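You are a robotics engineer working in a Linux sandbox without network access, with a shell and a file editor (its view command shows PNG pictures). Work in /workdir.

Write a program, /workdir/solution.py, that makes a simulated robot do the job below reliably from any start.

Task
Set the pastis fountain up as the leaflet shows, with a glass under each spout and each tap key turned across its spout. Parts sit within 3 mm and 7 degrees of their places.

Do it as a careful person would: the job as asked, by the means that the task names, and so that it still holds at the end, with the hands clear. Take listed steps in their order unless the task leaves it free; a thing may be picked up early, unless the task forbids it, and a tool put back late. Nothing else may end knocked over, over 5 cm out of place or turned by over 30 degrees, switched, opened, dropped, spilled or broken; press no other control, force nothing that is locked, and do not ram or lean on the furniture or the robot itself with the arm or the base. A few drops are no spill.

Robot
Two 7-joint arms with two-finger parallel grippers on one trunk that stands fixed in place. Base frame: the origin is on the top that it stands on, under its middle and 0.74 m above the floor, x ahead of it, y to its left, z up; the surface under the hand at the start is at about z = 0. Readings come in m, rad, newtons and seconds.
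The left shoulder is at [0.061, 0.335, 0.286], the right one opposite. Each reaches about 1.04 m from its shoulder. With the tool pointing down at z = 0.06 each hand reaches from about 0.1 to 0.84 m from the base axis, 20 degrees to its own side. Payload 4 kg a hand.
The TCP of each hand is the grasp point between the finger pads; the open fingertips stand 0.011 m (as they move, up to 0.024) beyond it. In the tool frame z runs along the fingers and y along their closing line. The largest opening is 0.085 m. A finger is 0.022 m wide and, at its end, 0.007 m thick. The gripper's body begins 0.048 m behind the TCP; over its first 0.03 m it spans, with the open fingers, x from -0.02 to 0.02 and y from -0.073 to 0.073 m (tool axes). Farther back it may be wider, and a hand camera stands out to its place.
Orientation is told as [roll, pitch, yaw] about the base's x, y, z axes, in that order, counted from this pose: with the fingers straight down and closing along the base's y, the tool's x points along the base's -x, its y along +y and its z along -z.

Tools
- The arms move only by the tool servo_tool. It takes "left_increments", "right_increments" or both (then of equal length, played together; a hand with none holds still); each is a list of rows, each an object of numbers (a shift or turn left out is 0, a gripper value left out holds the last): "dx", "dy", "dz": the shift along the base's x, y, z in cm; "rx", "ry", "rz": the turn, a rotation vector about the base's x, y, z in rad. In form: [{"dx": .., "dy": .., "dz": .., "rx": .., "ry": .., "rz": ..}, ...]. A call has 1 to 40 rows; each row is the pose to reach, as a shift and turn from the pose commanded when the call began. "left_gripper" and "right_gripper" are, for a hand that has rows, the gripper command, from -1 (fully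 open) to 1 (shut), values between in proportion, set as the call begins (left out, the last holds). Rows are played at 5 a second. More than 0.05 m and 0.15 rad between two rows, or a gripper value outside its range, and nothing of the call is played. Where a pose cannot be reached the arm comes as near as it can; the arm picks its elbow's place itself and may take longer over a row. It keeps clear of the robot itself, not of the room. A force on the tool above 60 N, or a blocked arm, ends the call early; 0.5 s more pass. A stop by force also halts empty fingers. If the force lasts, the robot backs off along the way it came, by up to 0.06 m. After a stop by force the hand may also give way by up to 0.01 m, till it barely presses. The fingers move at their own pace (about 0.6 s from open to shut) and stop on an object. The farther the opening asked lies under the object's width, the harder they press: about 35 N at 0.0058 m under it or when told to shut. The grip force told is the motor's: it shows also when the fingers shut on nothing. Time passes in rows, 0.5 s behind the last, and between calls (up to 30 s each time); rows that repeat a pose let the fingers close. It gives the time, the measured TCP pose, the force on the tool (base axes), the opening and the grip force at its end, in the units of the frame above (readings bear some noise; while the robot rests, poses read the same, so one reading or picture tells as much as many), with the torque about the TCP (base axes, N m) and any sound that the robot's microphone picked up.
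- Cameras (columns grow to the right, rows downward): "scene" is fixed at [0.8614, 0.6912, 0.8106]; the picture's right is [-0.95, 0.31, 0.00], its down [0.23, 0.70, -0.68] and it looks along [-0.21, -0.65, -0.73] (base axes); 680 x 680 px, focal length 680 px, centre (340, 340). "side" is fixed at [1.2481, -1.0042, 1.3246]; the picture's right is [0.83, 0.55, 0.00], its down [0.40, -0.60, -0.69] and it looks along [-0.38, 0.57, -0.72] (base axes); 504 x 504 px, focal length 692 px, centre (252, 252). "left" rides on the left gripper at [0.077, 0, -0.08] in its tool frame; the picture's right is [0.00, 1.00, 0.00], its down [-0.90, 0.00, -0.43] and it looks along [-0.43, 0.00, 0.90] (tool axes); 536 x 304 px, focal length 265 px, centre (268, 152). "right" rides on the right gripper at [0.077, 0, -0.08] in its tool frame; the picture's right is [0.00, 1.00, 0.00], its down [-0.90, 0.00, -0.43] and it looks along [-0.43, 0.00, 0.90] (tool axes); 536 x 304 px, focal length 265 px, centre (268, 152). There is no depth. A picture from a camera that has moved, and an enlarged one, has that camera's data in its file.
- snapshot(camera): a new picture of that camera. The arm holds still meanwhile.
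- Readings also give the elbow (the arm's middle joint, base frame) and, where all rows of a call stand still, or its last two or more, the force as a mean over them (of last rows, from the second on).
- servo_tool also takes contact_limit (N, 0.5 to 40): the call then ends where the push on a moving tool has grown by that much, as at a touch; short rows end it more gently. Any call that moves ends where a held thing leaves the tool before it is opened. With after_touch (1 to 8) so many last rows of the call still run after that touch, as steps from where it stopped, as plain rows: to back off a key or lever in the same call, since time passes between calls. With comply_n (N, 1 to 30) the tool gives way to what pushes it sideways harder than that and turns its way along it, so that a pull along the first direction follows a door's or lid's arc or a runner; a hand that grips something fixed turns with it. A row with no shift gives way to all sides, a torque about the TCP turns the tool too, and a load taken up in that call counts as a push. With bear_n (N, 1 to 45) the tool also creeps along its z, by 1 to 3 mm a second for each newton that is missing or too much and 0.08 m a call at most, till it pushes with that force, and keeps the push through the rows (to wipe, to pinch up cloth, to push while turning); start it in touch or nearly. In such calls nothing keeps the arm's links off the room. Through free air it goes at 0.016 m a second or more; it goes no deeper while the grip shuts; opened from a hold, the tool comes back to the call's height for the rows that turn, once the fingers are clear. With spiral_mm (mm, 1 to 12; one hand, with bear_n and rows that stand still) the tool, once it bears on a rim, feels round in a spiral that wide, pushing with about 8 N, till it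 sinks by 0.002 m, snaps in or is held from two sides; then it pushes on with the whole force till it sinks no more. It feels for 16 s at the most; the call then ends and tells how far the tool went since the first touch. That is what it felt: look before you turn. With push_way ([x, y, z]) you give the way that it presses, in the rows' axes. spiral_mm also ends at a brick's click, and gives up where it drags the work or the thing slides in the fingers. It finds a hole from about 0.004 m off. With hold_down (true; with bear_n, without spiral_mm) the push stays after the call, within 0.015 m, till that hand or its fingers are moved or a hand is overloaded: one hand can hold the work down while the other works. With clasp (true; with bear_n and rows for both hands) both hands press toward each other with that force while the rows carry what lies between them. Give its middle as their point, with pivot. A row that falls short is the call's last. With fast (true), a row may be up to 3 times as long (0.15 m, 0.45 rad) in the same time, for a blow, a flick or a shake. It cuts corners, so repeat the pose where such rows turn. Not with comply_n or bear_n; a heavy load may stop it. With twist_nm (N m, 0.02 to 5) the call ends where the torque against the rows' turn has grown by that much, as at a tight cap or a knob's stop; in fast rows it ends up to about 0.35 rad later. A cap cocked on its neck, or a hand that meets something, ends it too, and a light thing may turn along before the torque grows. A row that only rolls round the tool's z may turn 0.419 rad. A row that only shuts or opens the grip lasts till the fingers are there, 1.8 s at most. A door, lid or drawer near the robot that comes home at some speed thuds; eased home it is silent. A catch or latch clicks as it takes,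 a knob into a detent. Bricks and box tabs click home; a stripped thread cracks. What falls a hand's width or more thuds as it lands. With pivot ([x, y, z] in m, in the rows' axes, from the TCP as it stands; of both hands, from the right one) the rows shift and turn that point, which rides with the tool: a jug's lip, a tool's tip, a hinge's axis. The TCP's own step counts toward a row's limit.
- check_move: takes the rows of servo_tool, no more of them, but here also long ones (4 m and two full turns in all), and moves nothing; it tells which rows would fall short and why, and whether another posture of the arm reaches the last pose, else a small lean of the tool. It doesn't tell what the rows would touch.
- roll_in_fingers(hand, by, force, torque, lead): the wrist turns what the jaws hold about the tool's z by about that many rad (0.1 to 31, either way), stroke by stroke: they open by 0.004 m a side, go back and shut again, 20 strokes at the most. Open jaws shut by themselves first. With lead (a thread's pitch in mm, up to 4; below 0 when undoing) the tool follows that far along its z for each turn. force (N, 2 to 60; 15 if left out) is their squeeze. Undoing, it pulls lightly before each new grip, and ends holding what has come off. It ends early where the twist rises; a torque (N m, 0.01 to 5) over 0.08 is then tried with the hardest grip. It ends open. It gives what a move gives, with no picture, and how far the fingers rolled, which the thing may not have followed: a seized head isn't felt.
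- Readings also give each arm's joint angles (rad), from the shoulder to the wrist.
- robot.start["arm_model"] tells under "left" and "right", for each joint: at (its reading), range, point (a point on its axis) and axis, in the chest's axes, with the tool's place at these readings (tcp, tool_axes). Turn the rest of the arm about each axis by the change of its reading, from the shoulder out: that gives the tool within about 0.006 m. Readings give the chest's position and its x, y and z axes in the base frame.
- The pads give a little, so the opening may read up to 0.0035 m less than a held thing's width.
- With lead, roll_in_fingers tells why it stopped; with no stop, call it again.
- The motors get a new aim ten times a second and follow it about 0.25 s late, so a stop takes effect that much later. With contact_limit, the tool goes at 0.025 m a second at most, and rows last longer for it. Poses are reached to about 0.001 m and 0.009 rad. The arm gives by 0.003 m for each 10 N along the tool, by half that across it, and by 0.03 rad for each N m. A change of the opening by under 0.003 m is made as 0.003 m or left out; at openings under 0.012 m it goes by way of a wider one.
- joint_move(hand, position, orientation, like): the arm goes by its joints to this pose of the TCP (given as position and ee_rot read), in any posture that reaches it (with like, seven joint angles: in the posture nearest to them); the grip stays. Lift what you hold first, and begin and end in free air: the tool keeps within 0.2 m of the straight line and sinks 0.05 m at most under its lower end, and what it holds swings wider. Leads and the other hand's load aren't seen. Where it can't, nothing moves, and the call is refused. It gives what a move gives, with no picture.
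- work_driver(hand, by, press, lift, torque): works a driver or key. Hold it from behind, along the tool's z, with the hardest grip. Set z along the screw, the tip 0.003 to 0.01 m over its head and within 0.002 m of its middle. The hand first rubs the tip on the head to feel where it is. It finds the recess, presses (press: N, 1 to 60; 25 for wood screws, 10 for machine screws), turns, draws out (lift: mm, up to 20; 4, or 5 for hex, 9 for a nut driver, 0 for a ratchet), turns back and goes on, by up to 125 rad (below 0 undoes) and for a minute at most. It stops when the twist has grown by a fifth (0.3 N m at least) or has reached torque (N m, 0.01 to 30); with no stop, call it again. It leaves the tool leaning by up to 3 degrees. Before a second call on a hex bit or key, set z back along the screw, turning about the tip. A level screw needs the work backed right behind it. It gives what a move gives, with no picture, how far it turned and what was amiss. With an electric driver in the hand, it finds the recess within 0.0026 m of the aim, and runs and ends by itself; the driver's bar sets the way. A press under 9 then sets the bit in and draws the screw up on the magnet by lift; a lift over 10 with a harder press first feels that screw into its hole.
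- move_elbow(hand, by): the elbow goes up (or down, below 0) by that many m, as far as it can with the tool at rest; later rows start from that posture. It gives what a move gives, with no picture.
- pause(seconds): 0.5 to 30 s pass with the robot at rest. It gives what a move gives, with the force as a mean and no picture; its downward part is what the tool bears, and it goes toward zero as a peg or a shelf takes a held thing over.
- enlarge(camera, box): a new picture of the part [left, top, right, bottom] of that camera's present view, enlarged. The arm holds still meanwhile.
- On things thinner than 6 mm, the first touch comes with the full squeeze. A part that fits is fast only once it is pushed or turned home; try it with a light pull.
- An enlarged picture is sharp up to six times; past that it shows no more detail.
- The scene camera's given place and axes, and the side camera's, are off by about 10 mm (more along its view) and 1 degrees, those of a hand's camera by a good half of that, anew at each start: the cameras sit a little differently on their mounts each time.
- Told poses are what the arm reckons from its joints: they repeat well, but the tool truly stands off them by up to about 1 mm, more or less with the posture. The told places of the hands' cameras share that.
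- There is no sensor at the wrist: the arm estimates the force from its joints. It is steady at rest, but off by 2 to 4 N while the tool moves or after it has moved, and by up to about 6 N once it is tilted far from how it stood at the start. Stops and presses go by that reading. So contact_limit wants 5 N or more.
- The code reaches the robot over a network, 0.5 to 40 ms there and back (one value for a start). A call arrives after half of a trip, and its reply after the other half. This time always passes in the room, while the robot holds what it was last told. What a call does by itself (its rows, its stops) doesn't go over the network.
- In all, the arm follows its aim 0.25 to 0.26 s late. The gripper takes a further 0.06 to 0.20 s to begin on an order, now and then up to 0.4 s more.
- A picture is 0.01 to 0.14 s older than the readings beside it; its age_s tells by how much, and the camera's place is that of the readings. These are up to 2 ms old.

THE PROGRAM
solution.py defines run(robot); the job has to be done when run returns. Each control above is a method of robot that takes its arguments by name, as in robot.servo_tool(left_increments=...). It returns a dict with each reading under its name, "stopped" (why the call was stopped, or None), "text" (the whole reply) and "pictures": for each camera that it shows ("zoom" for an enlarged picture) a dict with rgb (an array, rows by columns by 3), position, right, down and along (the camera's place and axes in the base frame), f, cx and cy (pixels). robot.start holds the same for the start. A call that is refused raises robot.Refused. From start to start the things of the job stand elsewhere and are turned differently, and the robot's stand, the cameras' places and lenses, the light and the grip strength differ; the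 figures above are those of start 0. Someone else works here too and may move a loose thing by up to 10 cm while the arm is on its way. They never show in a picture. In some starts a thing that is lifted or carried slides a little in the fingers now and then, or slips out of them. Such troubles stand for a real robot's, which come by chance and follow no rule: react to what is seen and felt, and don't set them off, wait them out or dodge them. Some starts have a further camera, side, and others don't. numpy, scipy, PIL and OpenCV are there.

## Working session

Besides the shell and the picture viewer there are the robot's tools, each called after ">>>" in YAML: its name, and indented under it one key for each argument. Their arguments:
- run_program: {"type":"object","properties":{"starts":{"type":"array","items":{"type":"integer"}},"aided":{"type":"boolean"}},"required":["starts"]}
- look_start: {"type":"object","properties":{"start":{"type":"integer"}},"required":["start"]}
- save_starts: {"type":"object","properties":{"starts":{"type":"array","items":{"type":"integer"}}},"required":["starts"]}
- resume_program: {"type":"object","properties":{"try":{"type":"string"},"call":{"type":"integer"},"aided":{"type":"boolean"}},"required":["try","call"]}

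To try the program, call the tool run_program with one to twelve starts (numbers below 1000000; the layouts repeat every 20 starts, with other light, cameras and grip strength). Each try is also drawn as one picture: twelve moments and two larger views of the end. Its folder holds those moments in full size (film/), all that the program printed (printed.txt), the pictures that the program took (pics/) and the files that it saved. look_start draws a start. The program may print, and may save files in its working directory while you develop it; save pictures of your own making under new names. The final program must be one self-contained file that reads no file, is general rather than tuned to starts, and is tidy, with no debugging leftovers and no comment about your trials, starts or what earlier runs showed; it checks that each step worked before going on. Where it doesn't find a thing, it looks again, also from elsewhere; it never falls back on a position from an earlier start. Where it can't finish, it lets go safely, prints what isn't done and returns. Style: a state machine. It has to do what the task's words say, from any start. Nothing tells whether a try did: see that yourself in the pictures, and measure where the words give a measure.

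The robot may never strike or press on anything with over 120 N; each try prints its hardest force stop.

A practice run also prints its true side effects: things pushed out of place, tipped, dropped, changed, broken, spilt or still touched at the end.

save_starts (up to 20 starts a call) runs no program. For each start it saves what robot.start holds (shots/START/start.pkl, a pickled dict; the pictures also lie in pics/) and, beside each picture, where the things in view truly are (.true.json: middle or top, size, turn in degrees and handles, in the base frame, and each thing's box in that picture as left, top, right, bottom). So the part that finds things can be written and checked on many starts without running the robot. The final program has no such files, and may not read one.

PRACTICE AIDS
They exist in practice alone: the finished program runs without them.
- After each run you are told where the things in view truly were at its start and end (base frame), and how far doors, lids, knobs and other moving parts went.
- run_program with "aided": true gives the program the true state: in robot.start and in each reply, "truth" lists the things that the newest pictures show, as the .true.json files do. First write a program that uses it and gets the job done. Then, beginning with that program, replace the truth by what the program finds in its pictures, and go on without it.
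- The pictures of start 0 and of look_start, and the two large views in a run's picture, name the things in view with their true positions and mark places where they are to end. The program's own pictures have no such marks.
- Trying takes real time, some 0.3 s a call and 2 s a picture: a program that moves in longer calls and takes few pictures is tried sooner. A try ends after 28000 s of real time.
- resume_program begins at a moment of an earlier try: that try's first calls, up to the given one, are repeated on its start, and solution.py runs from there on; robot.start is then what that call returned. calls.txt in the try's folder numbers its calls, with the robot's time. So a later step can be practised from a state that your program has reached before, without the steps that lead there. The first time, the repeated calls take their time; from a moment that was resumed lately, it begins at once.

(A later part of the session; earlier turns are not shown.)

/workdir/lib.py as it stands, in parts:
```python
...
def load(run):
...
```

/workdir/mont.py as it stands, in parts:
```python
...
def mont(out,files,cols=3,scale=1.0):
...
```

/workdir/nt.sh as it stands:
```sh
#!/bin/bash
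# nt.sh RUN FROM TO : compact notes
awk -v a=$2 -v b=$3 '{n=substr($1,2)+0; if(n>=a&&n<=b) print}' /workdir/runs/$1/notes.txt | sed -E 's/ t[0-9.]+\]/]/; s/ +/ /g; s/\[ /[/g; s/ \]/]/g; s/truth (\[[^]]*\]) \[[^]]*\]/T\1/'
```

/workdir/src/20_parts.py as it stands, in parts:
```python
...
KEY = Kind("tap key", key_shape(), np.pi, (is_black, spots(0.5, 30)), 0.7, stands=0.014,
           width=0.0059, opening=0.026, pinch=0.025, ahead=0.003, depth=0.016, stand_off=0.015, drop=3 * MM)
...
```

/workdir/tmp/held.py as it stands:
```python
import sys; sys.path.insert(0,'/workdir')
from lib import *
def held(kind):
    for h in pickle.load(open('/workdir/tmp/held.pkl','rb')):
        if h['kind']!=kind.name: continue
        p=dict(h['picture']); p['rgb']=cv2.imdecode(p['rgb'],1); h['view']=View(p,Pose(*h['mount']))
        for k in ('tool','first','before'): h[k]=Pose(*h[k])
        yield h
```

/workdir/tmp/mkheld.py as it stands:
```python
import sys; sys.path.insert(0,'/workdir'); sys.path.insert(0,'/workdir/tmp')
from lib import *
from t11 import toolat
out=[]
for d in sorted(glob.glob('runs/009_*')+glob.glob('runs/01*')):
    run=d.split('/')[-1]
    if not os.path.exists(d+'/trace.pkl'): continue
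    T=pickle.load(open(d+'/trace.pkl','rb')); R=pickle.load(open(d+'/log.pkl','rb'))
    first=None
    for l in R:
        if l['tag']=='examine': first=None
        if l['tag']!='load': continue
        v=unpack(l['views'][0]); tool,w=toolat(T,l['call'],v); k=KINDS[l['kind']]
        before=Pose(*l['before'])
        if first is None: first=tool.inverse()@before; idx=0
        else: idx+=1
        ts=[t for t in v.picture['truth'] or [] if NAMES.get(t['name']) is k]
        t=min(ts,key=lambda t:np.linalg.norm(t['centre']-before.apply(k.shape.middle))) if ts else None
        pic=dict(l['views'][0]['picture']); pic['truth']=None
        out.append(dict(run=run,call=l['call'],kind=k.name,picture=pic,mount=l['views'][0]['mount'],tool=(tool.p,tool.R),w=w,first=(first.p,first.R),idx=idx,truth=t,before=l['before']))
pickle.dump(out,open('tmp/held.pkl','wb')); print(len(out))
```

>>> run_program:
  starts: [7,8,10,18,20,21,22,23]
  aided: true

```text
start 7: the program ran to its end; ended at 502 s after 344 calls; force stops 0; side effects: none; picture: runs/011_start7/film.png
truly, at the start (base frame, m): fountain foot middle [0.566, 0.044, 0.021], turned 84.0 degrees; fountain stem middle [0.689, -0.162, 0.063], turned 91.0 degrees; pastis glass middle [0.445, 0.433, 0.049], turned 84.0 degrees; pastis glass middle [0.691, -0.34, 0.049], turned 91.0 degrees; pastis glass middle [0.69, -0.25, 0.049], turned 91.0 degrees; pastis glass middle [0.534, 0.423, 0.049], turned 84.0 degrees; tap crown middle [0.546, -0.201, 0.035], turned 91.0 degrees; tap key middle [0.654, 0.415, 0.033], turned 84.0 degrees; tap key middle [0.608, -0.336, 0.033], turned 91.0 degrees; tap key middle [0.548, -0.336, 0.033], turned 91.0 degrees; tap key middle [0.618, 0.358, 0.033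], turned 84.0 degrees; red seal middle [0.478, -0.327, 0.025], turned 91.0 degrees; glass globe middle [0.455, 0.296, 0.067], turned 84.0 degrees; ice strainer middle [0.562, 0.249, 0.033], turned 84.0 degrees; fountain lid middle [0.645, 0.284, 0.03], turned 84.0 degrees; fountain leaflet middle [0.278, -0.144, 0.133], turned 97.0 degrees
truly, at the end (base frame, m): fountain foot middle [0.566, 0.044, 0.021], turned 84.0 degrees; fountain stem middle [0.566, 0.044, 0.071], turned 84.0 degrees; pastis glass middle [0.628, 0.094, 0.053], turned 83.0 degrees; pastis glass middle [0.504, -0.006, 0.053], turned 91.0 degrees; pastis glass middle [0.617, -0.019, 0.053], turned 91.0 degrees; pastis glass middle [0.515, 0.106, 0.053], turned 107.0 degrees; tap crown middle [0.566, 0.044, 0.131], turned 83.0 degrees; tap key middle [0.529, 0.091, 0.135], turned 38.0 degrees; tap key middle [0.602, -0.004, 0.135], turned 39.0 degrees; tap key middle [0.518, 0.007, 0.135], turned 127.0 degrees; tap key middle [0.613, 0.08, 0.135], turned 127.0 degrees; red seal middle [0.566, 0.044, 0.136], turned 90.0 degrees; glass globe middle [0.565, 0.044, 0.193], turned 81.0 degrees; ice strainer middle [0.565, 0.044, 0.241], turned 84.0 degrees; fountain lid middle [0.566, 0.044, 0.271], turned 83.0 degrees; dark fountain parts board middle [0.539, 0.332, 0.015], turned 84.0 degrees
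The fountain is set up.

start 8: the program ran to its end; ended at 546 s after 318 calls; force stops 0; side effects: none; picture: runs/011_start8/film.png
truly, at the start (base frame, m): fountain foot middle [0.606, 0.047, 0.021], turned 80.0 degrees; fountain stem middle [0.697, -0.151, 0.063], turned 89.0 degrees; pastis glass middle [0.486, 0.438, 0.049], turned 91.0 degrees; pastis glass middle [0.694, -0.329, 0.049], turned 89.0 degrees; pastis glass middle [0.695, -0.239, 0.049], turned 89.0 degrees; pastis glass middle [0.576, 0.44, 0.049], turned 91.0 degrees; tap crown middle [0.554, -0.186, 0.035], turned 89.0 degrees; tap key middle [0.696, 0.448, 0.033], turned 91.0 degrees; tap key middle [0.611, -0.322, 0.033], turned 89.0 degrees; tap key middle [0.551, -0.321, 0.033], turned 89.0 degrees; tap key middle [0.667, 0.387, 0.033], turned 91.0 degrees; red seal middle [0.481, -0.31, 0.025], turned 89.0 degrees; glass globe middle [0.514, 0.304, 0.067], turned 91.0 degrees; ice strainer middle [0.627, 0.271, 0.033], turned 91.0 degrees; fountain lid middle [0.704, 0.317, 0.03], turned 91.0 degrees; pale fountain parts board middle [0.592, -0.237, 0.015], turned 89.0 degrees
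truly, at the end (base frame, m): fountain foot middle [0.606, 0.047, 0.021], turned 80.0 degrees; fountain stem middle [0.605, 0.047, 0.071], turned 80.0 degrees; pastis glass middle [0.672, 0.093, 0.053], turned 99.0 degrees; pastis glass middle [0.54, 0.002, 0.053], turned 89.0 degrees; pastis glass middle [0.652, -0.018, 0.053], turned 90.0 degrees; pastis glass middle [0.561, 0.113, 0.053], turned 113.0 degrees; tap crown middle [0.605, 0.048, 0.131], turned 80.0 degrees; tap key middle [0.696, 0.448, 0.033], turned 91.0 degrees; tap key middle [0.611, -0.322, 0.033], turned 89.0 degrees; tap key middle [0.551, -0.321, 0.033], turned 89.0 degrees; tap key middle [0.716, 0.416, 0.019], turned 141.0 degrees; red seal middle [0.481, -0.31, 0.025], turned 89.0 degrees; glass globe middle [0.514, 0.304, 0.067], turned 91.0 degrees; ice strainer middle [0.627, 0.271, 0.033], turned 91.0 degrees; fountain lid middle [0.704, 0.317, 0.03], turned 91.0 degrees; dark fountain parts board middle [0.593, 0.351, 0.015], turned 91.0 degrees
approach: the glass is not where it was
   at call 130
   |186| stopped in row 5 (left hand): the held thing left the tool; the commanded pose is now the measured one
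carry: the tap key has left the fingers
   at call 186
hunt: the tap key is not found
   at call 227
hunt: the tap key is not found
   at call 267
hunt: the tap key is not found
Not done: tap key, tap key, tap key, tap key, seal, globe, strainer, lid

start 10: the program ran to its end; ended at 522 s after 355 calls; force stops 0; side effects: none; picture: runs/011_start10/film.png
truly, at the start (base frame, m): fountain foot middle [0.577, 0.036, 0.021], turned 91.0 degrees; fountain stem middle [0.698, -0.144, 0.063], turned 90.0 degrees; pastis glass middle [0.451, 0.422, 0.049], turned 94.0 degrees; pastis glass middle [0.698, -0.322, 0.049], turned 90.0 degrees; pastis glass middle [0.698, -0.232, 0.049], turned 90.0 degrees; pastis glass middle [0.541, 0.428, 0.049], turned 94.0 degrees; tap crown middle [0.555, -0.182, 0.035], turned 90.0 degrees; tap key middle [0.66, 0.441, 0.033], turned 94.0 degrees; tap key middle [0.615, -0.317, 0.033], turned 90.0 degrees; tap key middle [0.555, -0.317, 0.033], turned 90.0 degrees; tap key middle [0.635, 0.38, 0.033], turned 94.0 degrees; red seal middle [0.485, -0.307, 0.025], turned 90.0 degrees; glass globe middle [0.485, 0.289, 0.067], turned 94.0 degrees; ice strainer middle [0.599, 0.262, 0.033], turned 94.0 degrees; fountain lid middle [0.674, 0.311, 0.03], turned 94.0 degrees; pale fountain parts board middle [0.595, -0.232, 0.015], turned 90.0 degrees
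truly, at the end (base frame, m): fountain foot middle [0.577, 0.036, 0.021], turned 91.0 degrees; fountain stem middle [0.577, 0.036, 0.071], turned 91.0 degrees; pastis glass middle [0.519, 0.092, 0.053], turned 113.0 degrees; pastis glass middle [0.522, -0.021, 0.053], turned 90.0 degrees; pastis glass middle [0.634, -0.019, 0.053], turned 95.0 degrees; pastis glass middle [0.632, 0.094, 0.053], turned 90.0 degrees; tap crown middle [0.577, 0.036, 0.131], turned 91.0 degrees; tap key middle [0.534, 0.078, 0.135], turned 46.0 degrees; tap key middle [0.621, -0.005, 0.135], turned 47.0 degrees; tap key middle [0.536, -0.008, 0.135], turned 137.0 degrees; tap key middle [0.619, 0.08, 0.135], turned 138.0 degrees; red seal middle [0.577, 0.037, 0.136], turned 90.0 degrees; glass globe middle [0.577, 0.036, 0.193], turned 94.0 degrees; ice strainer middle [0.576, 0.035, 0.241], turned 94.0 degrees; fountain lid middle [0.576, 0.036, 0.271], turned 94.0 degrees; dark fountain parts board middle [0.562, 0.34, 0.015], turned 94.0 degrees
The fountain is set up.

start 18: the program ran to its end; ended at 490 s after 345 calls; force stops 0; side effects: none; picture: runs/011_start18/film.png
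truly, at the start (base frame, m): fountain foot middle [0.584, 0.036, 0.021], turned 92.0 degrees; fountain stem middle [0.687, -0.15, 0.063], turned 91.0 degrees; pastis glass middle [0.491, 0.404, 0.049], turned 87.0 degrees; pastis glass middle [0.689, -0.328, 0.049], turned 91.0 degrees; pastis glass middle [0.688, -0.238, 0.049], turned 91.0 degrees; pastis glass middle [0.581, 0.4, 0.049], turned 87.0 degrees; tap crown middle [0.545, -0.19, 0.035], turned 91.0 degrees; tap key middle [0.701, 0.399, 0.033], turned 87.0 degrees; tap key middle [0.606, -0.324, 0.033], turned 91.0 degrees; tap key middle [0.546, -0.325, 0.033], turned 91.0 degrees; tap key middle [0.668, 0.341, 0.033], turned 87.0 degrees; red seal middle [0.476, -0.315, 0.025], turned 91.0 degrees; glass globe middle [0.509, 0.268, 0.067], turned 87.0 degrees; ice strainer middle [0.62, 0.228, 0.033], turned 87.0 degrees; fountain lid middle [0.7, 0.268, 0.03], turned 87.0 degrees; fountain leaflet middle [0.296, -0.118, 0.133], turned 81.0 degrees
truly, at the end (base frame, m): fountain foot middle [0.584, 0.036, 0.021], turned 92.0 degrees; fountain stem middle [0.584, 0.037, 0.071], turned 91.0 degrees; pastis glass middle [0.526, 0.091, 0.053], turned 87.0 degrees; pastis glass middle [0.529, -0.022, 0.053], turned 90.0 degrees; pastis glass middle [0.642, -0.019, 0.053], turned 91.0 degrees; pastis glass middle [0.64, 0.094, 0.053], turned 110.0 degrees; tap crown middle [0.584, 0.036, 0.131], turned 91.0 degrees; tap key middle [0.54, 0.077, 0.135], turned 46.0 degrees; tap key middle [0.628, -0.005, 0.135], turned 46.0 degrees; tap key middle [0.542, -0.007, 0.135], turned 137.0 degrees; tap key middle [0.624, 0.08, 0.135], turned 137.0 degrees; red seal middle [0.585, 0.036, 0.136], turned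 91.0 degrees; glass globe middle [0.584, 0.036, 0.193], turned 87.0 degrees; ice strainer middle [0.584, 0.036, 0.241], turned 87.0 degrees; fountain lid middle [0.584, 0.036, 0.271], turned 87.0 degrees; dark fountain parts board middle [0.591, 0.309, 0.015], turned 87.0 degrees
The fountain is set up.

start 20: the program ran to its end; ended at 530 s after 364 calls; force stops 0; side effects: none; picture: runs/011_start20/film.png
truly, at the start (base frame, m): fountain foot middle [0.583, 0.046, 0.021], turned 81.0 degrees; fountain stem middle [0.698, -0.144, 0.063], turned 90.0 degrees; pastis glass middle [0.507, 0.435, 0.049], turned 86.0 degrees; pastis glass middle [0.698, -0.322, 0.049], turned 90.0 degrees; pastis glass middle [0.698, -0.232, 0.049], turned 90.0 degrees; pastis glass middle [0.596, 0.429, 0.049], turned 86.0 degrees; tap crown middle [0.555, -0.182, 0.035], turned 90.0 degrees; tap key middle [0.716, 0.425, 0.033], turned 86.0 degrees; tap key middle [0.615, -0.317, 0.033], turned 90.0 degrees; tap key middle [0.555, -0.317, 0.033], turned 90.0 degrees; tap key middle [0.682, 0.367, 0.033], turned 86.0 degrees; red seal middle [0.485, -0.307, 0.025], turned 90.0 degrees; glass globe middle [0.522, 0.299, 0.067], turned 86.0 degrees; ice strainer middle [0.631, 0.256, 0.033], turned 86.0 degrees; fountain lid middle [0.712, 0.294, 0.03], turned 86.0 degrees; dark fountain parts board middle [0.605, 0.338, 0.015], turned 86.0 degrees
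truly, at the end (base frame, m): fountain foot middle [0.583, 0.046, 0.021], turned 81.0 degrees; fountain stem middle [0.583, 0.046, 0.071], turned 81.0 degrees; pastis glass middle [0.647, 0.093, 0.053], turned 84.0 degrees; pastis glass middle [0.519, -0.001, 0.053], turned 90.0 degrees; pastis glass middle [0.63, -0.018, 0.053], turned 93.0 degrees; pastis glass middle [0.535, 0.11, 0.053], turned 113.0 degrees; tap crown middle [0.583, 0.046, 0.131], turned 81.0 degrees; tap key middle [0.547, 0.094, 0.135], turned 36.0 degrees; tap key middle [0.618, -0.003, 0.135], turned 37.0 degrees; tap key middle [0.534, 0.01, 0.135], turned 125.0 degrees; tap key middle [0.631, 0.08, 0.135], turned 127.0 degrees; red seal middle [0.582, 0.046, 0.136], turned 90.0 degrees; glass globe middle [0.583, 0.046, 0.193], turned 86.0 degrees; ice strainer middle [0.583, 0.046, 0.241], turned 86.0 degrees; fountain lid middle [0.583, 0.045, 0.271], turned 87.0 degrees; dark fountain parts board middle [0.604, 0.338, 0.015], turned 86.0 degrees
   |93| stopped in row 3 (left hand): the held thing left the tool; the commanded pose is now the measured one
grasp: the glass has left the fingers
   at call 93
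The fountain is set up.

start 21: the program ran to its end; ended at 398 s after 288 calls; force stops 0; side effects: none; picture: runs/011_start21/film.png
truly, at the start (base frame, m): fountain foot middle [0.583, 0.038, 0.021], turned 92.0 degrees; fountain stem middle [0.697, -0.154, 0.063], turned 88.0 degrees; pastis glass middle [0.507, 0.422, 0.049], turned 84.0 degrees; pastis glass middle [0.691, -0.332, 0.049], turned 88.0 degrees; pastis glass middle [0.694, -0.242, 0.049], turned 88.0 degrees; pastis glass middle [0.597, 0.413, 0.049], turned 84.0 degrees; tap crown middle [0.553, -0.188, 0.035], turned 88.0 degrees; tap key middle [0.717, 0.405, 0.033], turned 84.0 degrees; tap key middle [0.608, -0.325, 0.033], turned 88.0 degrees; tap key middle [0.548, -0.322, 0.033], turned 88.0 degrees; tap key middle [0.681, 0.349, 0.033], turned 84.0 degrees; red seal middle [0.479, -0.31, 0.025], turned 88.0 degrees; glass globe middle [0.518, 0.285, 0.067], turned 84.0 degrees; ice strainer middle [0.626, 0.239, 0.033], turned 84.0 degrees; fountain lid middle [0.708, 0.274, 0.03], turned 84.0 degrees; pale fountain parts board middle [0.591, -0.239, 0.015], turned 88.0 degrees
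truly, at the end (base frame, m): fountain foot middle [0.583, 0.038, 0.021], turned 92.0 degrees; fountain stem middle [0.583, 0.039, 0.071], turned 92.0 degrees; pastis glass middle [0.526, 0.093, 0.053], turned 83.0 degrees; pastis glass middle [0.529, -0.02, 0.053], turned 88.0 degrees; pastis glass middle [0.641, -0.016, 0.053], turned 88.0 degrees; pastis glass middle [0.638, 0.096, 0.053], turned 107.0 degrees; tap crown middle [0.584, 0.038, 0.131], turned 92.0 degrees; tap key middle [0.717, 0.405, 0.033], turned 84.0 degrees; tap key middle [0.608, -0.325, 0.033], turned 88.0 degrees; tap key middle [0.565, -0.286, 0.019], turned -100.0 degrees; tap key middle [0.624, 0.082, 0.135], turned 137.0 degrees; red seal middle [0.479, -0.31, 0.025], turned 88.0 degrees; glass globe middle [0.518, 0.285, 0.067], turned 84.0 degrees; ice strainer middle [0.626, 0.239, 0.033], turned 84.0 degrees; fountain lid middle [0.708, 0.274, 0.03], turned 84.0 degrees; dark fountain parts board middle [0.602, 0.322, 0.015], turned 84.0 degrees
line_up: the glass slid in the fingers
   at call 119
   |209| stopped in row 3 (right hand): the held thing left the tool; the commanded pose is now the measured one
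grasp: the tap key has left the fingers
   at call 209
line_up: the tap key is not seen in the fingers
   at call 231
line_up: the tap key is not seen in the fingers
   at call 238
line_up: the tap key is not seen in the fingers
   at call 245
line_up: the tap key is not seen in the fingers
   at call 252
line_up: the tap key is not seen in the fingers
   at call 257
line_up: the tap key is not seen in the fingers
   at call 262
line_up: the tap key is not seen in the fingers
   at call 267
line_up: the tap key is not seen in the fingers
   at call 272
line_up: the tap key is not seen in the fingers
   at call 277
line_up: the tap key is not seen in the fingers
   |285| stopped in row 7 (right hand): the force on the tool changed by as much as was asked; the commanded pose now lies on the row's line, as far along as the tool got
Not done: tap key, tap key, tap key, seal, globe, strainer, lid

start 22: the program ran to its end; ended at 537 s after 367 calls; force stops 0; side effects: none; picture: runs/011_start22/film.png
truly, at the start (base frame, m): fountain foot middle [0.575, 0.05, 0.021], turned 90.0 degrees; fountain stem middle [0.693, -0.154, 0.063], turned 89.0 degrees; pastis glass middle [0.449, 0.428, 0.049], turned 87.0 degrees; pastis glass middle [0.691, -0.332, 0.049], turned 89.0 degrees; pastis glass middle [0.692, -0.242, 0.049], turned 89.0 degrees; pastis glass middle [0.539, 0.423, 0.049], turned 87.0 degrees; tap crown middle [0.55, -0.19, 0.035], turned 89.0 degrees; tap key middle [0.659, 0.422, 0.033], turned 87.0 degrees; tap key middle [0.608, -0.326, 0.033], turned 89.0 degrees; tap key middle [0.548, -0.325, 0.033], turned 89.0 degrees; tap key middle [0.626, 0.363, 0.033], turned 87.0 degrees; red seal middle [0.478, -0.314,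 0.025], turned 89.0 degrees; glass globe middle [0.467, 0.292, 0.067], turned 87.0 degrees; ice strainer middle [0.577, 0.251, 0.033], turned 87.0 degrees; fountain lid middle [0.657, 0.291, 0.03], turned 87.0 degrees; pale fountain parts board middle [0.589, -0.241, 0.015], turned 89.0 degrees
truly, at the end (base frame, m): fountain foot middle [0.575, 0.05, 0.021], turned 90.0 degrees; fountain stem middle [0.575, 0.05, 0.071], turned 90.0 degrees; pastis glass middle [0.631, 0.107, 0.053], turned 87.0 degrees; pastis glass middle [0.518, -0.006, 0.053], turned 90.0 degrees; pastis glass middle [0.631, -0.007, 0.053], turned 91.0 degrees; pastis glass middle [0.519, 0.106, 0.053], turned 110.0 degrees; tap crown middle [0.575, 0.05, 0.131], turned 88.0 degrees; tap key middle [0.534, 0.094, 0.135], turned 44.0 degrees; tap key middle [0.616, 0.006, 0.135], turned 43.0 degrees; tap key middle [0.531, 0.009, 0.135], turned 133.0 degrees; tap key middle [0.619, 0.091, 0.135], turned 133.0 degrees; red seal middle [0.575, 0.051, 0.136], turned 89.0 degrees; glass globe middle [0.576, 0.05, 0.193], turned 86.0 degrees; ice strainer middle [0.575, 0.049, 0.241], turned 87.0 degrees; fountain lid middle [0.575, 0.049, 0.271], turned 87.0 degrees; dark fountain parts board middle [0.549, 0.333, 0.015], turned 87.0 degrees
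approach: the glass is not where it was
   at call 65
line_up: the crown slid in the fingers
   at call 167
The fountain is set up.

start 23: the program ran to its end; ended at 509 s after 346 calls; force stops 0; side effects: none; picture: runs/011_start23/film.png
truly, at the start (base frame, m): fountain foot middle [0.577, 0.043, 0.021], turned 86.0 degrees; fountain stem middle [0.69, -0.145, 0.063], turned 90.0 degrees; pastis glass middle [0.444, 0.437, 0.049], turned 90.0 degrees; pastis glass middle [0.69, -0.323, 0.049], turned 90.0 degrees; pastis glass middle [0.69, -0.233, 0.049], turned 90.0 degrees; pastis glass middle [0.534, 0.436, 0.049], turned 90.0 degrees; tap crown middle [0.547, -0.183, 0.035], turned 90.0 degrees; tap key middle [0.654, 0.44, 0.033], turned 90.0 degrees; tap key middle [0.607, -0.318, 0.033], turned 90.0 degrees; tap key middle [0.547, -0.318, 0.033], turned 90.0 degrees; tap key middle [0.624, 0.381, 0.033], turned 90.0 degrees; red seal middle [0.477, -0.308, 0.025], turned 90.0 degrees; glass globe middle [0.469, 0.301, 0.067], turned 90.0 degrees; ice strainer middle [0.58, 0.266, 0.033], turned 90.0 degrees; fountain lid middle [0.659, 0.309, 0.03], turned 90.0 degrees; fountain leaflet middle [0.294, -0.144, 0.133], turned 98.0 degrees
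truly, at the end (base frame, m): fountain foot middle [0.577, 0.043, 0.021], turned 86.0 degrees; fountain stem middle [0.577, 0.043, 0.071], turned 85.0 degrees; pastis glass middle [0.637, 0.096, 0.053], turned 89.0 degrees; pastis glass middle [0.516, -0.009, 0.053], turned 92.0 degrees; pastis glass middle [0.63, -0.017, 0.053], turned 93.0 degrees; pastis glass middle [0.525, 0.104, 0.053], turned 112.0 degrees; tap crown middle [0.577, 0.043, 0.131], turned 87.0 degrees; tap key middle [0.537, 0.088, 0.135], turned 43.0 degrees; tap key middle [0.617, -0.001, 0.135], turned 43.0 degrees; tap key middle [0.533, 0.003, 0.135], turned 134.0 degrees; tap key middle [0.621, 0.084, 0.135], turned 130.0 degrees; red seal middle [0.577, 0.042, 0.136], turned 90.0 degrees; glass globe middle [0.577, 0.043, 0.193], turned 90.0 degrees; ice strainer middle [0.577, 0.043, 0.241], turned 90.0 degrees; fountain lid middle [0.576, 0.043, 0.271], turned 90.0 degrees; dark fountain parts board middle [0.549, 0.346, 0.015], turned 90.0 degrees
The fountain is set up.
```

```bash
cd /workdir && ./nt.sh 011_start8 176 215 | cut -c1-220; echo; ./nt.sh 011_start21 200 240 | cut -c1-220; python3 slides.py '011*'; python3 - <<'E'
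import pickle,glob
for d in sorted(glob.glob('/workdir/runs/0[01]*/trace.pkl')):
    T=pickle.load(open(d,'rb'))
    for i,(n,c,r) in enumerate(T):
        if r.get('stopped') and 'left the tool' in r['stopped']:
            s='left' if 'left hand' in r['stopped'] or r['left_grasp_force']>r['right_grasp_force'] else 'right'
            prev=[q for _,_,q in T[:i] if 'left_position' in q][-4:]
            s=max(('left','right'),key=lambda s:prev[-1][s+'_grasp_force'])
            print(d.split('/')[-2],n,s,[(q['t'],round(q[s+'_position'][2],3),q[s+'_width'],q[s+'_grasp_force']) for q in prev+[r]])
E
```

```text
[178] examine tap key 1.17 [0.6672 0.3879 0.014] 91.3 T[0.667, 0.387, 0.033] 91.0 0 err [0.2 0.9 0.]
[180] examine tap key 1.13 [0.6672 0.388 0.014] 91.4 T[0.667, 0.387, 0.033] 91.0 0 err [0.2 1. 0.]
[185] load tap key 1.17 [0.6663 0.388 0.0391] 91.2 moved [-0.48 -0.05 -0.01] [0.1 0.2 0.1] T[0.667, 0.387, 0.058] 91.0 0 err [-0.7 1. 0.1]
[186] recover at [0.6675 0.391 0.1695] 0.0008 0.1
[193] examine tap key 0.42 [0.7117 0.3988 0.012] 146.4 T[0.716, 0.416, 0.019] 141.0 104 err [-4.3 -17.2 5.]
[194] examine tap key 0.4 [0.6934 0.2871 -0.] 149.8 T[0.716, 0.416, 0.019] 141.0 104 err [-22.6 -128.9 -7.]
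[195] examine tap key 0.48 [0.7093 0.4012 -0.] 143.0 T[0.716, 0.416, 0.019] 141.0 104 err [-6.7 -14.8 -7.]
[196] examine tap key 0.42 [0.6759 0.3842 0.] 91.8 T[0.716, 0.416, 0.019] 141.0 104 err [-40.1 -31.8 -7.]
[201] examine tap key 0.32 [0.6595 0.3881 -0.] 176.9 T[0.716, 0.416, 0.019] 141.0 104 err [-56.5 -27.9 -7.]
[202] examine tap key 0.41 [0.6864 0.2235 -0.] 6.1 T[0.716, 0.416, 0.019] 141.0 104 err [-29.6 -192.5 -7.]
[203] examine tap key 0.33 [0.6684 0.3834 0.012] 160.9 T[0.716, 0.416, 0.019] 141.0 104 err [-47.6 -32.6 5.]
[204] examine tap key 0.31 [0.5983 0.2281 -0.] 1.1 T[0.716, 0.416, 0.019] 141.0 104 err [-117.7 -187.9 -7.]
[205] examine tap key 0.41 [0.6861 0.2248 0.012] 7.1 T[0.716, 0.416, 0.019] 141.0 104 err [-29.9 -191.2 5.]
[206] examine tap key 0.3 [0.5737 0.2275 -0.] 1.2 T[0.716, 0.416, 0.019] 141.0 104 err [-142.3 -188.5 -7.]
[212] examine tap key 0.67 [0.6817 -0.109 -0.] 0.1 T[0.611, -0.322, 0.033] 89.0 0 err [70.7 213. -14.]
[213] examine tap key 0.58 [0.6684 -0.109 -0.] 0.1 T[0.611, -0.322, 0.033] 89.0 0 err [57.4 213. -14.]
[214] examine tap key 0.67 [0.6826 -0.1104 0.012] -6.2 T[0.611, -0.322, 0.033] 89.0 0 err [71.6 211.6 -2.]
[215] examine tap key 0.39 [0.6307 -0.109 -0.] 0.0 T[0.611, -0.322, 0.033] 89.0 0 err [19.7 213. -14.]

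[200] check tap key 1.26 [0.6251 0.0808 0.116] 136.6 moved [0.13 0.27 0.03] [-0.3 -0.3 -0.2] T[0.624, 0.082, 0.135] 137.0 0 err [1.1 -1.2 -0.]
[203] examine tap key 1.11 [0.5483 -0.3227 0.014] 88.2 T[0.548, -0.322, 0.033] 88.0 0 err [0.3 -0.7 0.]
[205] examine tap key 1.04 [0.5485 -0.3224 0.014] 88.2 T[0.548, -0.322, 0.033] 88.0 0 err [0.5 -0.4 0.]
[209] recover at [0.5486 -0.3255 0.0884] 0.0019 0.0
[216] examine tap key 1.17 [0.548 -0.3234 0.014] 88.5 T[0.548, -0.323, 0.033] 88.0 0 err [0. -0.4 0.]
[218] examine tap key 1.12 [0.5486 -0.323 0.014] 88.5 T[0.548, -0.323, 0.033] 88.0 0 err [0.6 -0. 0.]
[220] examine tap key 1.03 [0.5485 -0.3229 0.014] 88.6 T[0.548, -0.323, 0.033] 88.0 0 err [0.5 0.1 0.]
[225] load tap key 1.06 [0.5483 -0.3232 0.0387] -91.2 moved [-0.02 -0.05 -0.02] [-0.1 -0. -0.] T[0.548, -0.323, 0.057] 89.0 0 err [0.3 -0.2 -0.3]
[227] sight crown 1.12 [0.5832 0.0382 0.1079] 2.1 moved [-0.65 1.41 -0.02] [0. 0. 0.4] T[0.584, 0.038, 0.131] 92.0 0 err [-0.8 0.2 -0.1]
[229] load tap key 0.51 [0.5419 -0.0051 0.1438] -43.0 moved [-0.64 0.13 -3.63] [0.1 0.2 -0.] T[0.543, -0.006, 0.162] 137.0 4 err [-1.1 0.9 0.8]
[231] load tap key 0.31 [0.5425 -0.0052 0.1341] -43.0 moved [0.19 0.25 0.01] [0.4 0.4 -0.1] T[0.544, -0.006, 0.153] 137.0 4 err [-1.5 0.8 1.1]
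[231] recover at [0.5451 -0.0076 0.1869] 0.0059 28.1
[234] sight crown 1.05 [0.5834 0.0384 0.1079] 2.2 moved [0.15 0.17 -0.01] [0. -0. 0.] T[0.584, 0.038, 0.131] 92.0 0 err [-0.6 0.4 -0.1]
[236] load tap key 0.46 [0.5419 -0.0057 0.1467] -42.8 moved [0.16 -0.14 0.01] [0.4 0.6 -0.1] T[0.543, -0.006, 0.165] 137.0 4 err [-1.1 0.3 0.7]
[238] load tap key 0.26 [0.5422 -0.005 0.1341] -42.9 moved [-0.2 0.6 -0.] [0.6 0.5 -0.] T[0.543, -0.006, 0.153] 137.0 5 err [-0.8 1. 1.1]
[238] recover at [0.5444 -0.0069 0.187] 0.0059 27.1
011_start10 59 fountain stem shift [-0.6  0.2  4.5] tilt 0 0 t 132.9 134.3 z 0.178 0.173 w 0.012 F 19.1
011_start10 245 tap key shift [ 0.5 -0.5  3.1] tilt 1 2 t 377.4 382.8 z 0.088 0.202 w 0.006 F 28.9
011_start10 329 fountain lid shift [-2.6  0.3  0. ] tilt 0 3 t 492.7 498.2 z 0.085 0.329 w 0.0156 F 18.5
011_start21 114 pastis glass shift [ 3.1 -2.4  5.2] tilt 0 5 t 182.6 188.2 z 0.119 0.212 w 0.0499 F 18.5
011_start21 125 pastis glass shift [-0.4 -0.8 -0. ] tilt 4 0 t 198.5 200.6 z 0.123 0.11 w 0.0499 F 18.5
011_start21 191 tap key shift [-0.5 -0.5  3.2] tilt 0 2 t 285.5 290.3 z 0.088 0.201 w 0.0059 F 27.7
011_start21 226 tap key shift [-0.5  0.5  3.8] tilt 0 4 t 338.3 343.7 z 0.088 0.202 w 0.0059 F 27.6
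011_start22 162 tap crown shift [-0.8  0.4  6. ] tilt 0 1 t 259.9 264.4 z 0.072 0.177 w 0.0415 F 20.3
011_start22 166 tap crown shift [-0.6  0.7  0.4] tilt 1 6 t 265.9 268.1 z 0.172 0.162 w 0.0415 F 20.6
011_start22 169 tap crown shift [-0.3 -0.8  0.3] tilt 6 1 t 269.8 271.1 z 0.202 0.181 w 0.0415 F 20.5
011_start22 171 tap crown shift [-0.1  0.8  0.1] tilt 1 6 t 271.1 272.6 z 0.181 0.175 w 0.0415 F 20.6
011_start22 173 tap crown shift [-0.6 -0.2  0.1] tilt 6 3 t 272.6 274.8 z 0.175 0.164 w 0.0415 F 20.7
011_start23 179 tap key shift [ 0.1 -0.2  3.1] tilt 1 2 t 280.7 285.9 z 0.088 0.202 w 0.006 F 40.7
011_start7 195 tap key shift [-0.6 -0.2  2.5] tilt 0 1 t 305.2 310.5 z 0.088 0.202 w 0.006 F 40.3
009_start8 153 right [(235.2, 0.047, 0.0603, 0.0), (236.9, 0.047, 0.0416, 17.5), (237.9, 0.047, 0.0416, 17.2), (239.0, 0.072, 0.0416, 17.5), (240.3, 0.156, 0.038, 0.1)]
009_start8 305 left [(458.3, 0.063, 0.0715, 0.1), (459.9, 0.063, 0.0572, 17.9), (460.8, 0.063, 0.0572, 17.4), (461.9, 0.088, 0.0572, 17.1), (464.1, 0.248, 0.0533, 0.0)]
010_start17 305 left [(469.9, 0.062, 0.0715, 0.1), (471.1, 0.063, 0.0572, 18.1), (472.0, 0.063, 0.0572, 18.2), (473.1, 0.087, 0.0572, 18.1), (474.7, 0.171, 0.0532, 0.0)]
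010_start7 72 right [(133.1, 0.118, 0.0696, 0.0), (135.6, 0.095, 0.0696, 0.0), (136.5, 0.095, 0.0512, 20.7), (137.4, 0.095, 0.0512, 20.3), (138.6, 0.12, 0.0473, 0.0)]
011_start20 93 left [(157.5, 0.119, 0.0705, 0.1), (159.9, 0.094, 0.0705, 0.0), (161.3, 0.094, 0.0507, 17.6), (162.2, 0.094, 0.0507, 18.3), (163.3, 0.119, 0.0471, 0.0)]
011_start21 209 right [(307.4, 0.087, 0.026, 0.0), (309.9, 0.062, 0.026, 0.0), (311.2, 0.062, 0.0059, 27.4), (312.1, 0.062, 0.0059, 27.2), (313.3, 0.088, 0.0019, 0.0)]
011_start8 186 left [(285.6, 0.063, 0.0255, 0.1), (287.2, 0.063, 0.006, 27.8), (288.2, 0.063, 0.006, 27.5), (289.3, 0.088, 0.006, 27.6), (290.8, 0.17, 0.0008, 0.1)]
```

```bash
cd /workdir && python3 - <<'E'
import pickle,numpy as np
s=pickle.load(open('shots/0/start.pkl','rb'))
for side in ('left','right'):
    m=s['arm_model'][side]; print(side,{k:np.round(v,3).tolist() for k,v in m.items()})
import glob
T=pickle.load(open('runs/011_start23/trace.pkl','rb'))
for side in ('left','right'):
    J=np.array([np.r_[r[side+'_joint angles'],r[side+'_ee_rot'][2]] for _,_,r in T if side+'_joint angles' in r]); print(J.min(0),J.max(0))
    for y in (-0.2,0,1.5,3): i=np.abs(np.abs(J[:,7])-y).argmin(); print(J[i])
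E
./nt.sh 011_start22 158 178 | cut -c1-200; cd tmp; python3 mkheld.py; cat > k12.py <<'E'
from held import *
ims=[]
for h in held(KEY):
    if (h['run'],h['call']) not in {('011_start21',225),('011_start21',229),('011_start21',231),('011_start21',192),('011_start21',194),('011_start10',248),('011_start23',182),('011_start7',198),('011_start7',196),('011_start10',246),('011_start23',180)}: continue
    v=h['view']; im=cv2.resize((255*(v.image/255)**0.6)[...,::-1].astype(np.uint8),None,fx=2.5,fy=2.5,interpolation=cv2.INTER_CUBIC)
    im=im[:,520:820].copy(); cv2.putText(im,f"{h['run']} {h['call']} {h['truth']['tilt']}",(2,700),0,0.6,(255,255,0),1); ims.append(im)
mont('a.png',ims,5,1)
E
python3 k12.py
```

```text
[161] load crown 1.08 [0.5499 -0.1907 0.0362] -90.7 moved [0.41 -0.03 -0.1] [0. -0.2 0.] T[0.549, -0.19, 0.06] 89.0 0 err [0.9 -0.7 0.2]
[163] sight stem 1.14 [0.5753 0.0501 0.0197] 0.2 moved [0.12 -0.14 -0.] [-0. -0. 0.] T[0.575, 0.05, 0.071] 90.0 0 err [0.3 0.1 -0.3]
[165] load crown 0.63 [0.5782 0.051 0.134] -91.0 moved [2.23 1.49 -2.05] [-0.4 -5.6 -1.2] T[0.575, 0.049, 0.154] 86.0 1 err [3.2 2. 4.]
[167] load crown 0.78 [0.5738 0.0479 0.1209] -91.3 moved [-1.71 -1.89 -3.35] [-0.1 1.5 -1.3] T[0.575, 0.048, 0.144] 87.0 6 err [-1.2 -0.1 5.9]
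[167] recover at [0.5766 0.0481 0.1624] 0.0415 20.6
[170] sight stem 1.1 [0.5751 0.0499 0.0197] 0.3 moved [-0.2 -0.16 -0.] [0. -0. 0.] T[0.575, 0.05, 0.071] 90.0 0 err [0.1 -0.1 -0.3]
[172] load crown 0.84 [0.5742 0.0487 0.1349] -91.4 moved [-1.21 -1.66 -2.26] [-0.4 2.6 -1.2] T[0.575, 0.049, 0.157] 87.0 6 err [-0.8 -0.3 6.9]
[174] load crown 1.09 [0.5737 0.0494 0.1229] -91.4 moved [-1.47 -0.14 -1.] [0.3 2.6 -1.5] T[0.575, 0.049, 0.146] 88.0 3 err [-1.3 0.4 3.9]
[175] insert False [2.2 1.2 3.] [0.5951 0.3208 1.3212]
[178] check crown 1.15 [0.575 0.0497 0.1079] -1.6 moved [-0.12 -0.24 -0.07] [-0.1 -0.1 -1.6] T[0.575, 0.05, 0.131] 88.0 0 err [-0. -0.3 -0.1]Traceback (most recent call last):
  File "<stdin>", line 4, in <module>
    return _wrapfunc(a, 'round', decimals=decimals, out=out)
    return _wrapit(obj, method, *args, **kwds)
    result = getattr(arr, method)(*args, **kwds)
numpy._core._exceptions._UFuncOutputCastingError: Cannot cast ufunc 'multiply' output from dtype('float64') to dtype('bool') with casting rule 'same_kind'
Traceback (most recent call last):
  File "/workdir/tmp/mkheld.py", line 21, in <module>
    pickle.dump(out,open('tmp/held.pkl','wb')); print(len(out))
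                    ~~~~^^^^^^^^^^^^^^^^^^^^^
FileNotFoundError: [Errno 2] No such file or directory: 'tmp/held.pkl'
Traceback (most recent call last):
  File "/workdir/tmp/k12.py", line 7, in <module>
    mont('a.png',ims,5,1)
    ~~~~^^^^^^^^^^^^^^^^^
  File "/workdir/mont.py", line 4, in mont
    h=max(i.shape[0] for i in ims); w=max(i.shape[1] for i in ims)
ValueError: max() iterable argument is empty
```

View /workdir/tmp/a.png

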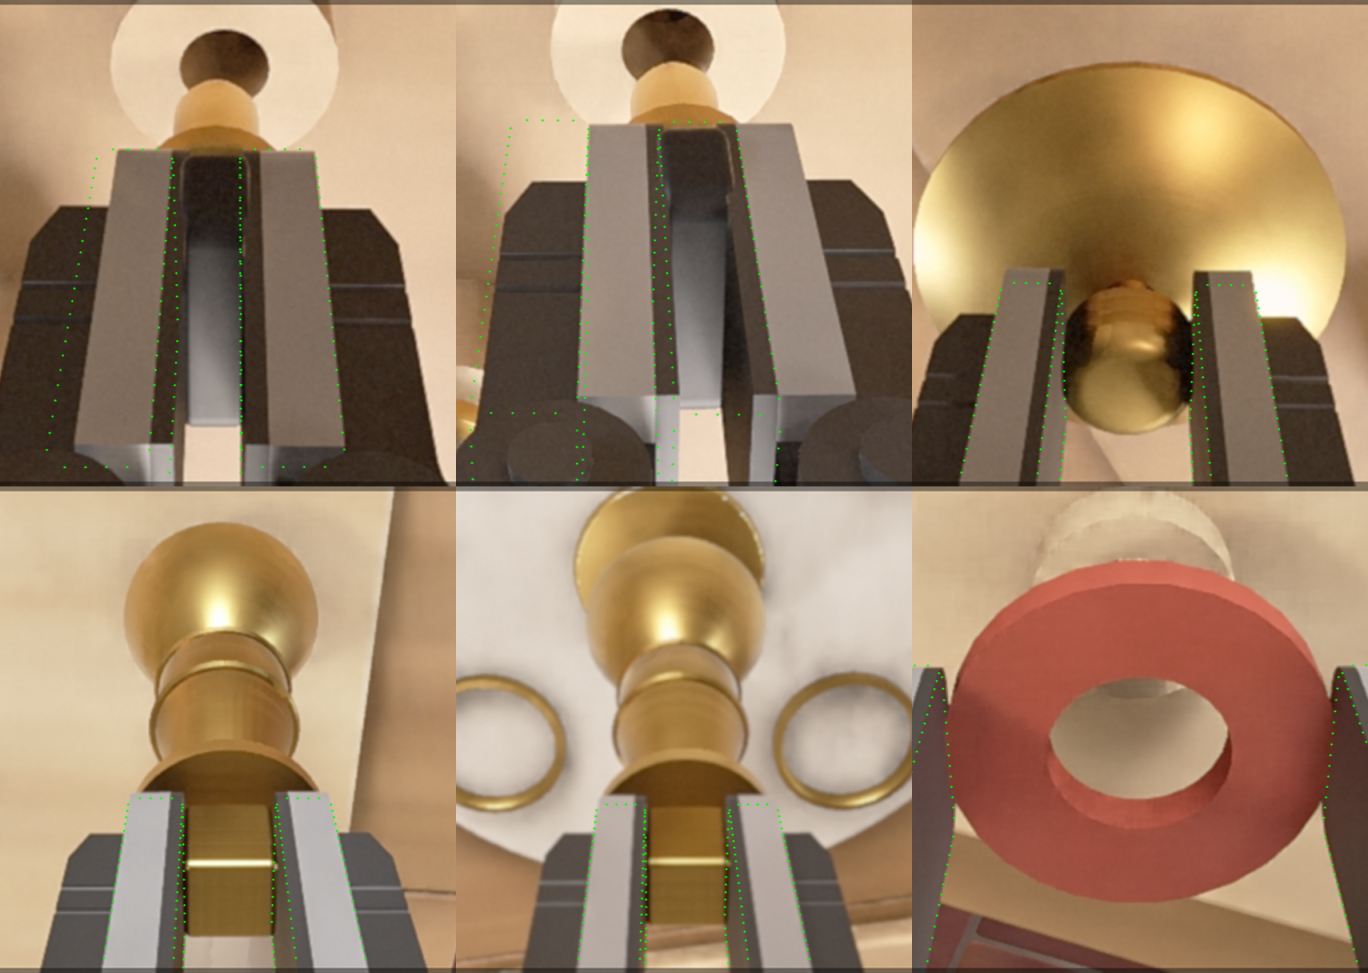

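```bash
cd /workdir && python3 - <<'E'
import pickle,numpy as np
s=pickle.load(open('shots/0/start.pkl','rb'))
for side in ('left','right'):
    m=s['arm_model'][side]; print(side,{k:np.round(np.array(v,float),3).tolist() for k,v in m.items()})
T=pickle.load(open('runs/011_start23/trace.pkl','rb'))
for side in ('left','right'):
    J=np.array([np.r_[r[side+'_joint angles'],r[side+'_ee_rot'][2]] for _,_,r in T if side+'_joint angles' in r]); print(J.min(0),J.max(0))
    for y in (0,1.5,3): i=np.abs(np.abs(J[:,7])-y).argmin(); print(J[i])
E
python3 tmp/mkheld.py; cd tmp; python3 k12.py
```

```text
left {'at': [0.13, 0.38, -0.545, 1.48, 0.198, 1.337, 2.454], 'range': [[-3.054, 3.054], [-2.199, 2.199], [-3.054, 3.054], [0.035, 2.531], [-3.054, 3.054], [-2.042, 2.042], [-3.054, 3.054]], 'point': [[0.06, 0.33, -0.128], [0.061, 0.335, 0.0], [0.139, 0.332, 0.195], [0.213, 0.316, 0.392], [0.365, 0.182, 0.345], [0.445, 0.117, 0.32], [0.445, 0.116, 0.153]], 'axis': [[0.0, 0.0, -1.0], [0.13, 0.992, 0.0], [0.368, -0.048, 0.928], [0.588, 0.786, -0.192], [0.751, -0.619, -0.232], [0.636, 0.772, -0.001], [-0.001, -0.0, -1.0]], 'slides': [0.0, 0.0, 0.0, 0.0, 0.0, 0.0, 0.0], 'tcp': [0.444, 0.116, 0.011], 'tool_axes': [[-1.0, 0.001, 0.001], [0.001, 1.0, -0.0], [-0.001, -0.0, -1.0]]}
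right {'at': [-0.794, 0.678, -1.53, 1.621, 0.679, 1.504, 2.365], 'range': [[-3.054, 3.054], [-2.199, 2.199], [-3.054, 3.054], [0.035, 2.531], [-3.054, 3.054], [-2.042, 2.042], [-3.054, 3.054]], 'point': [[0.06, -0.33, -0.128], [0.056, -0.334, 0.0], [0.144, -0.432, 0.164], [0.233, -0.523, 0.332], [0.378, -0.373, 0.322], [0.454, -0.299, 0.315], [0.454, -0.299, 0.148]], 'axis': [[0.0, 0.0, 1.0], [0.713, 0.701, 0.0], [-0.44, 0.448, -0.779], [-0.516, 0.584, 0.627], [-0.712, -0.699, 0.064], [-0.701, 0.714, 0.0], [-0.001, -0.001, 1.0]], 'slides': [0.0, 0.0, 0.0, 0.0, 0.0, 0.0, 0.0], 'tcp': [0.454, -0.299, 0.006], 'tool_axes': [[-1.0, 0.0, -0.001], [0.0, 1.0, 0.001], [0.001, 0.001, -1.0]]}
[-0.394  0.291 -0.611  0.757 -0.143  0.653 -0.29   0.   ] [0.569 0.946 0.19  1.974 0.379 1.674 2.997 2.997]
[ 0.084  0.419 -0.611  1.56   0.25   1.241  2.407  0.   ]
[ 0.469  0.803 -0.188  1.005  0.136  1.347  1.009  1.501]
[ 0.569  0.824  0.162  0.948 -0.122  1.381 -0.29   2.997]
[-0.757  0.346 -0.955  0.656  0.147  0.602 -0.532 -3.001] [ 0.548  1.056 -0.185  1.934  0.593  1.653  2.574  0.   ]
[ 0.082  0.803 -0.812  1.239  0.567  1.33   2.272  0.   ]
[ 0.508  0.974 -0.487  0.719  0.394  1.513  0.82  -1.501]
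[ 0.548  0.974 -0.208  0.656  0.173  1.524 -0.532 -3.001]
917
```

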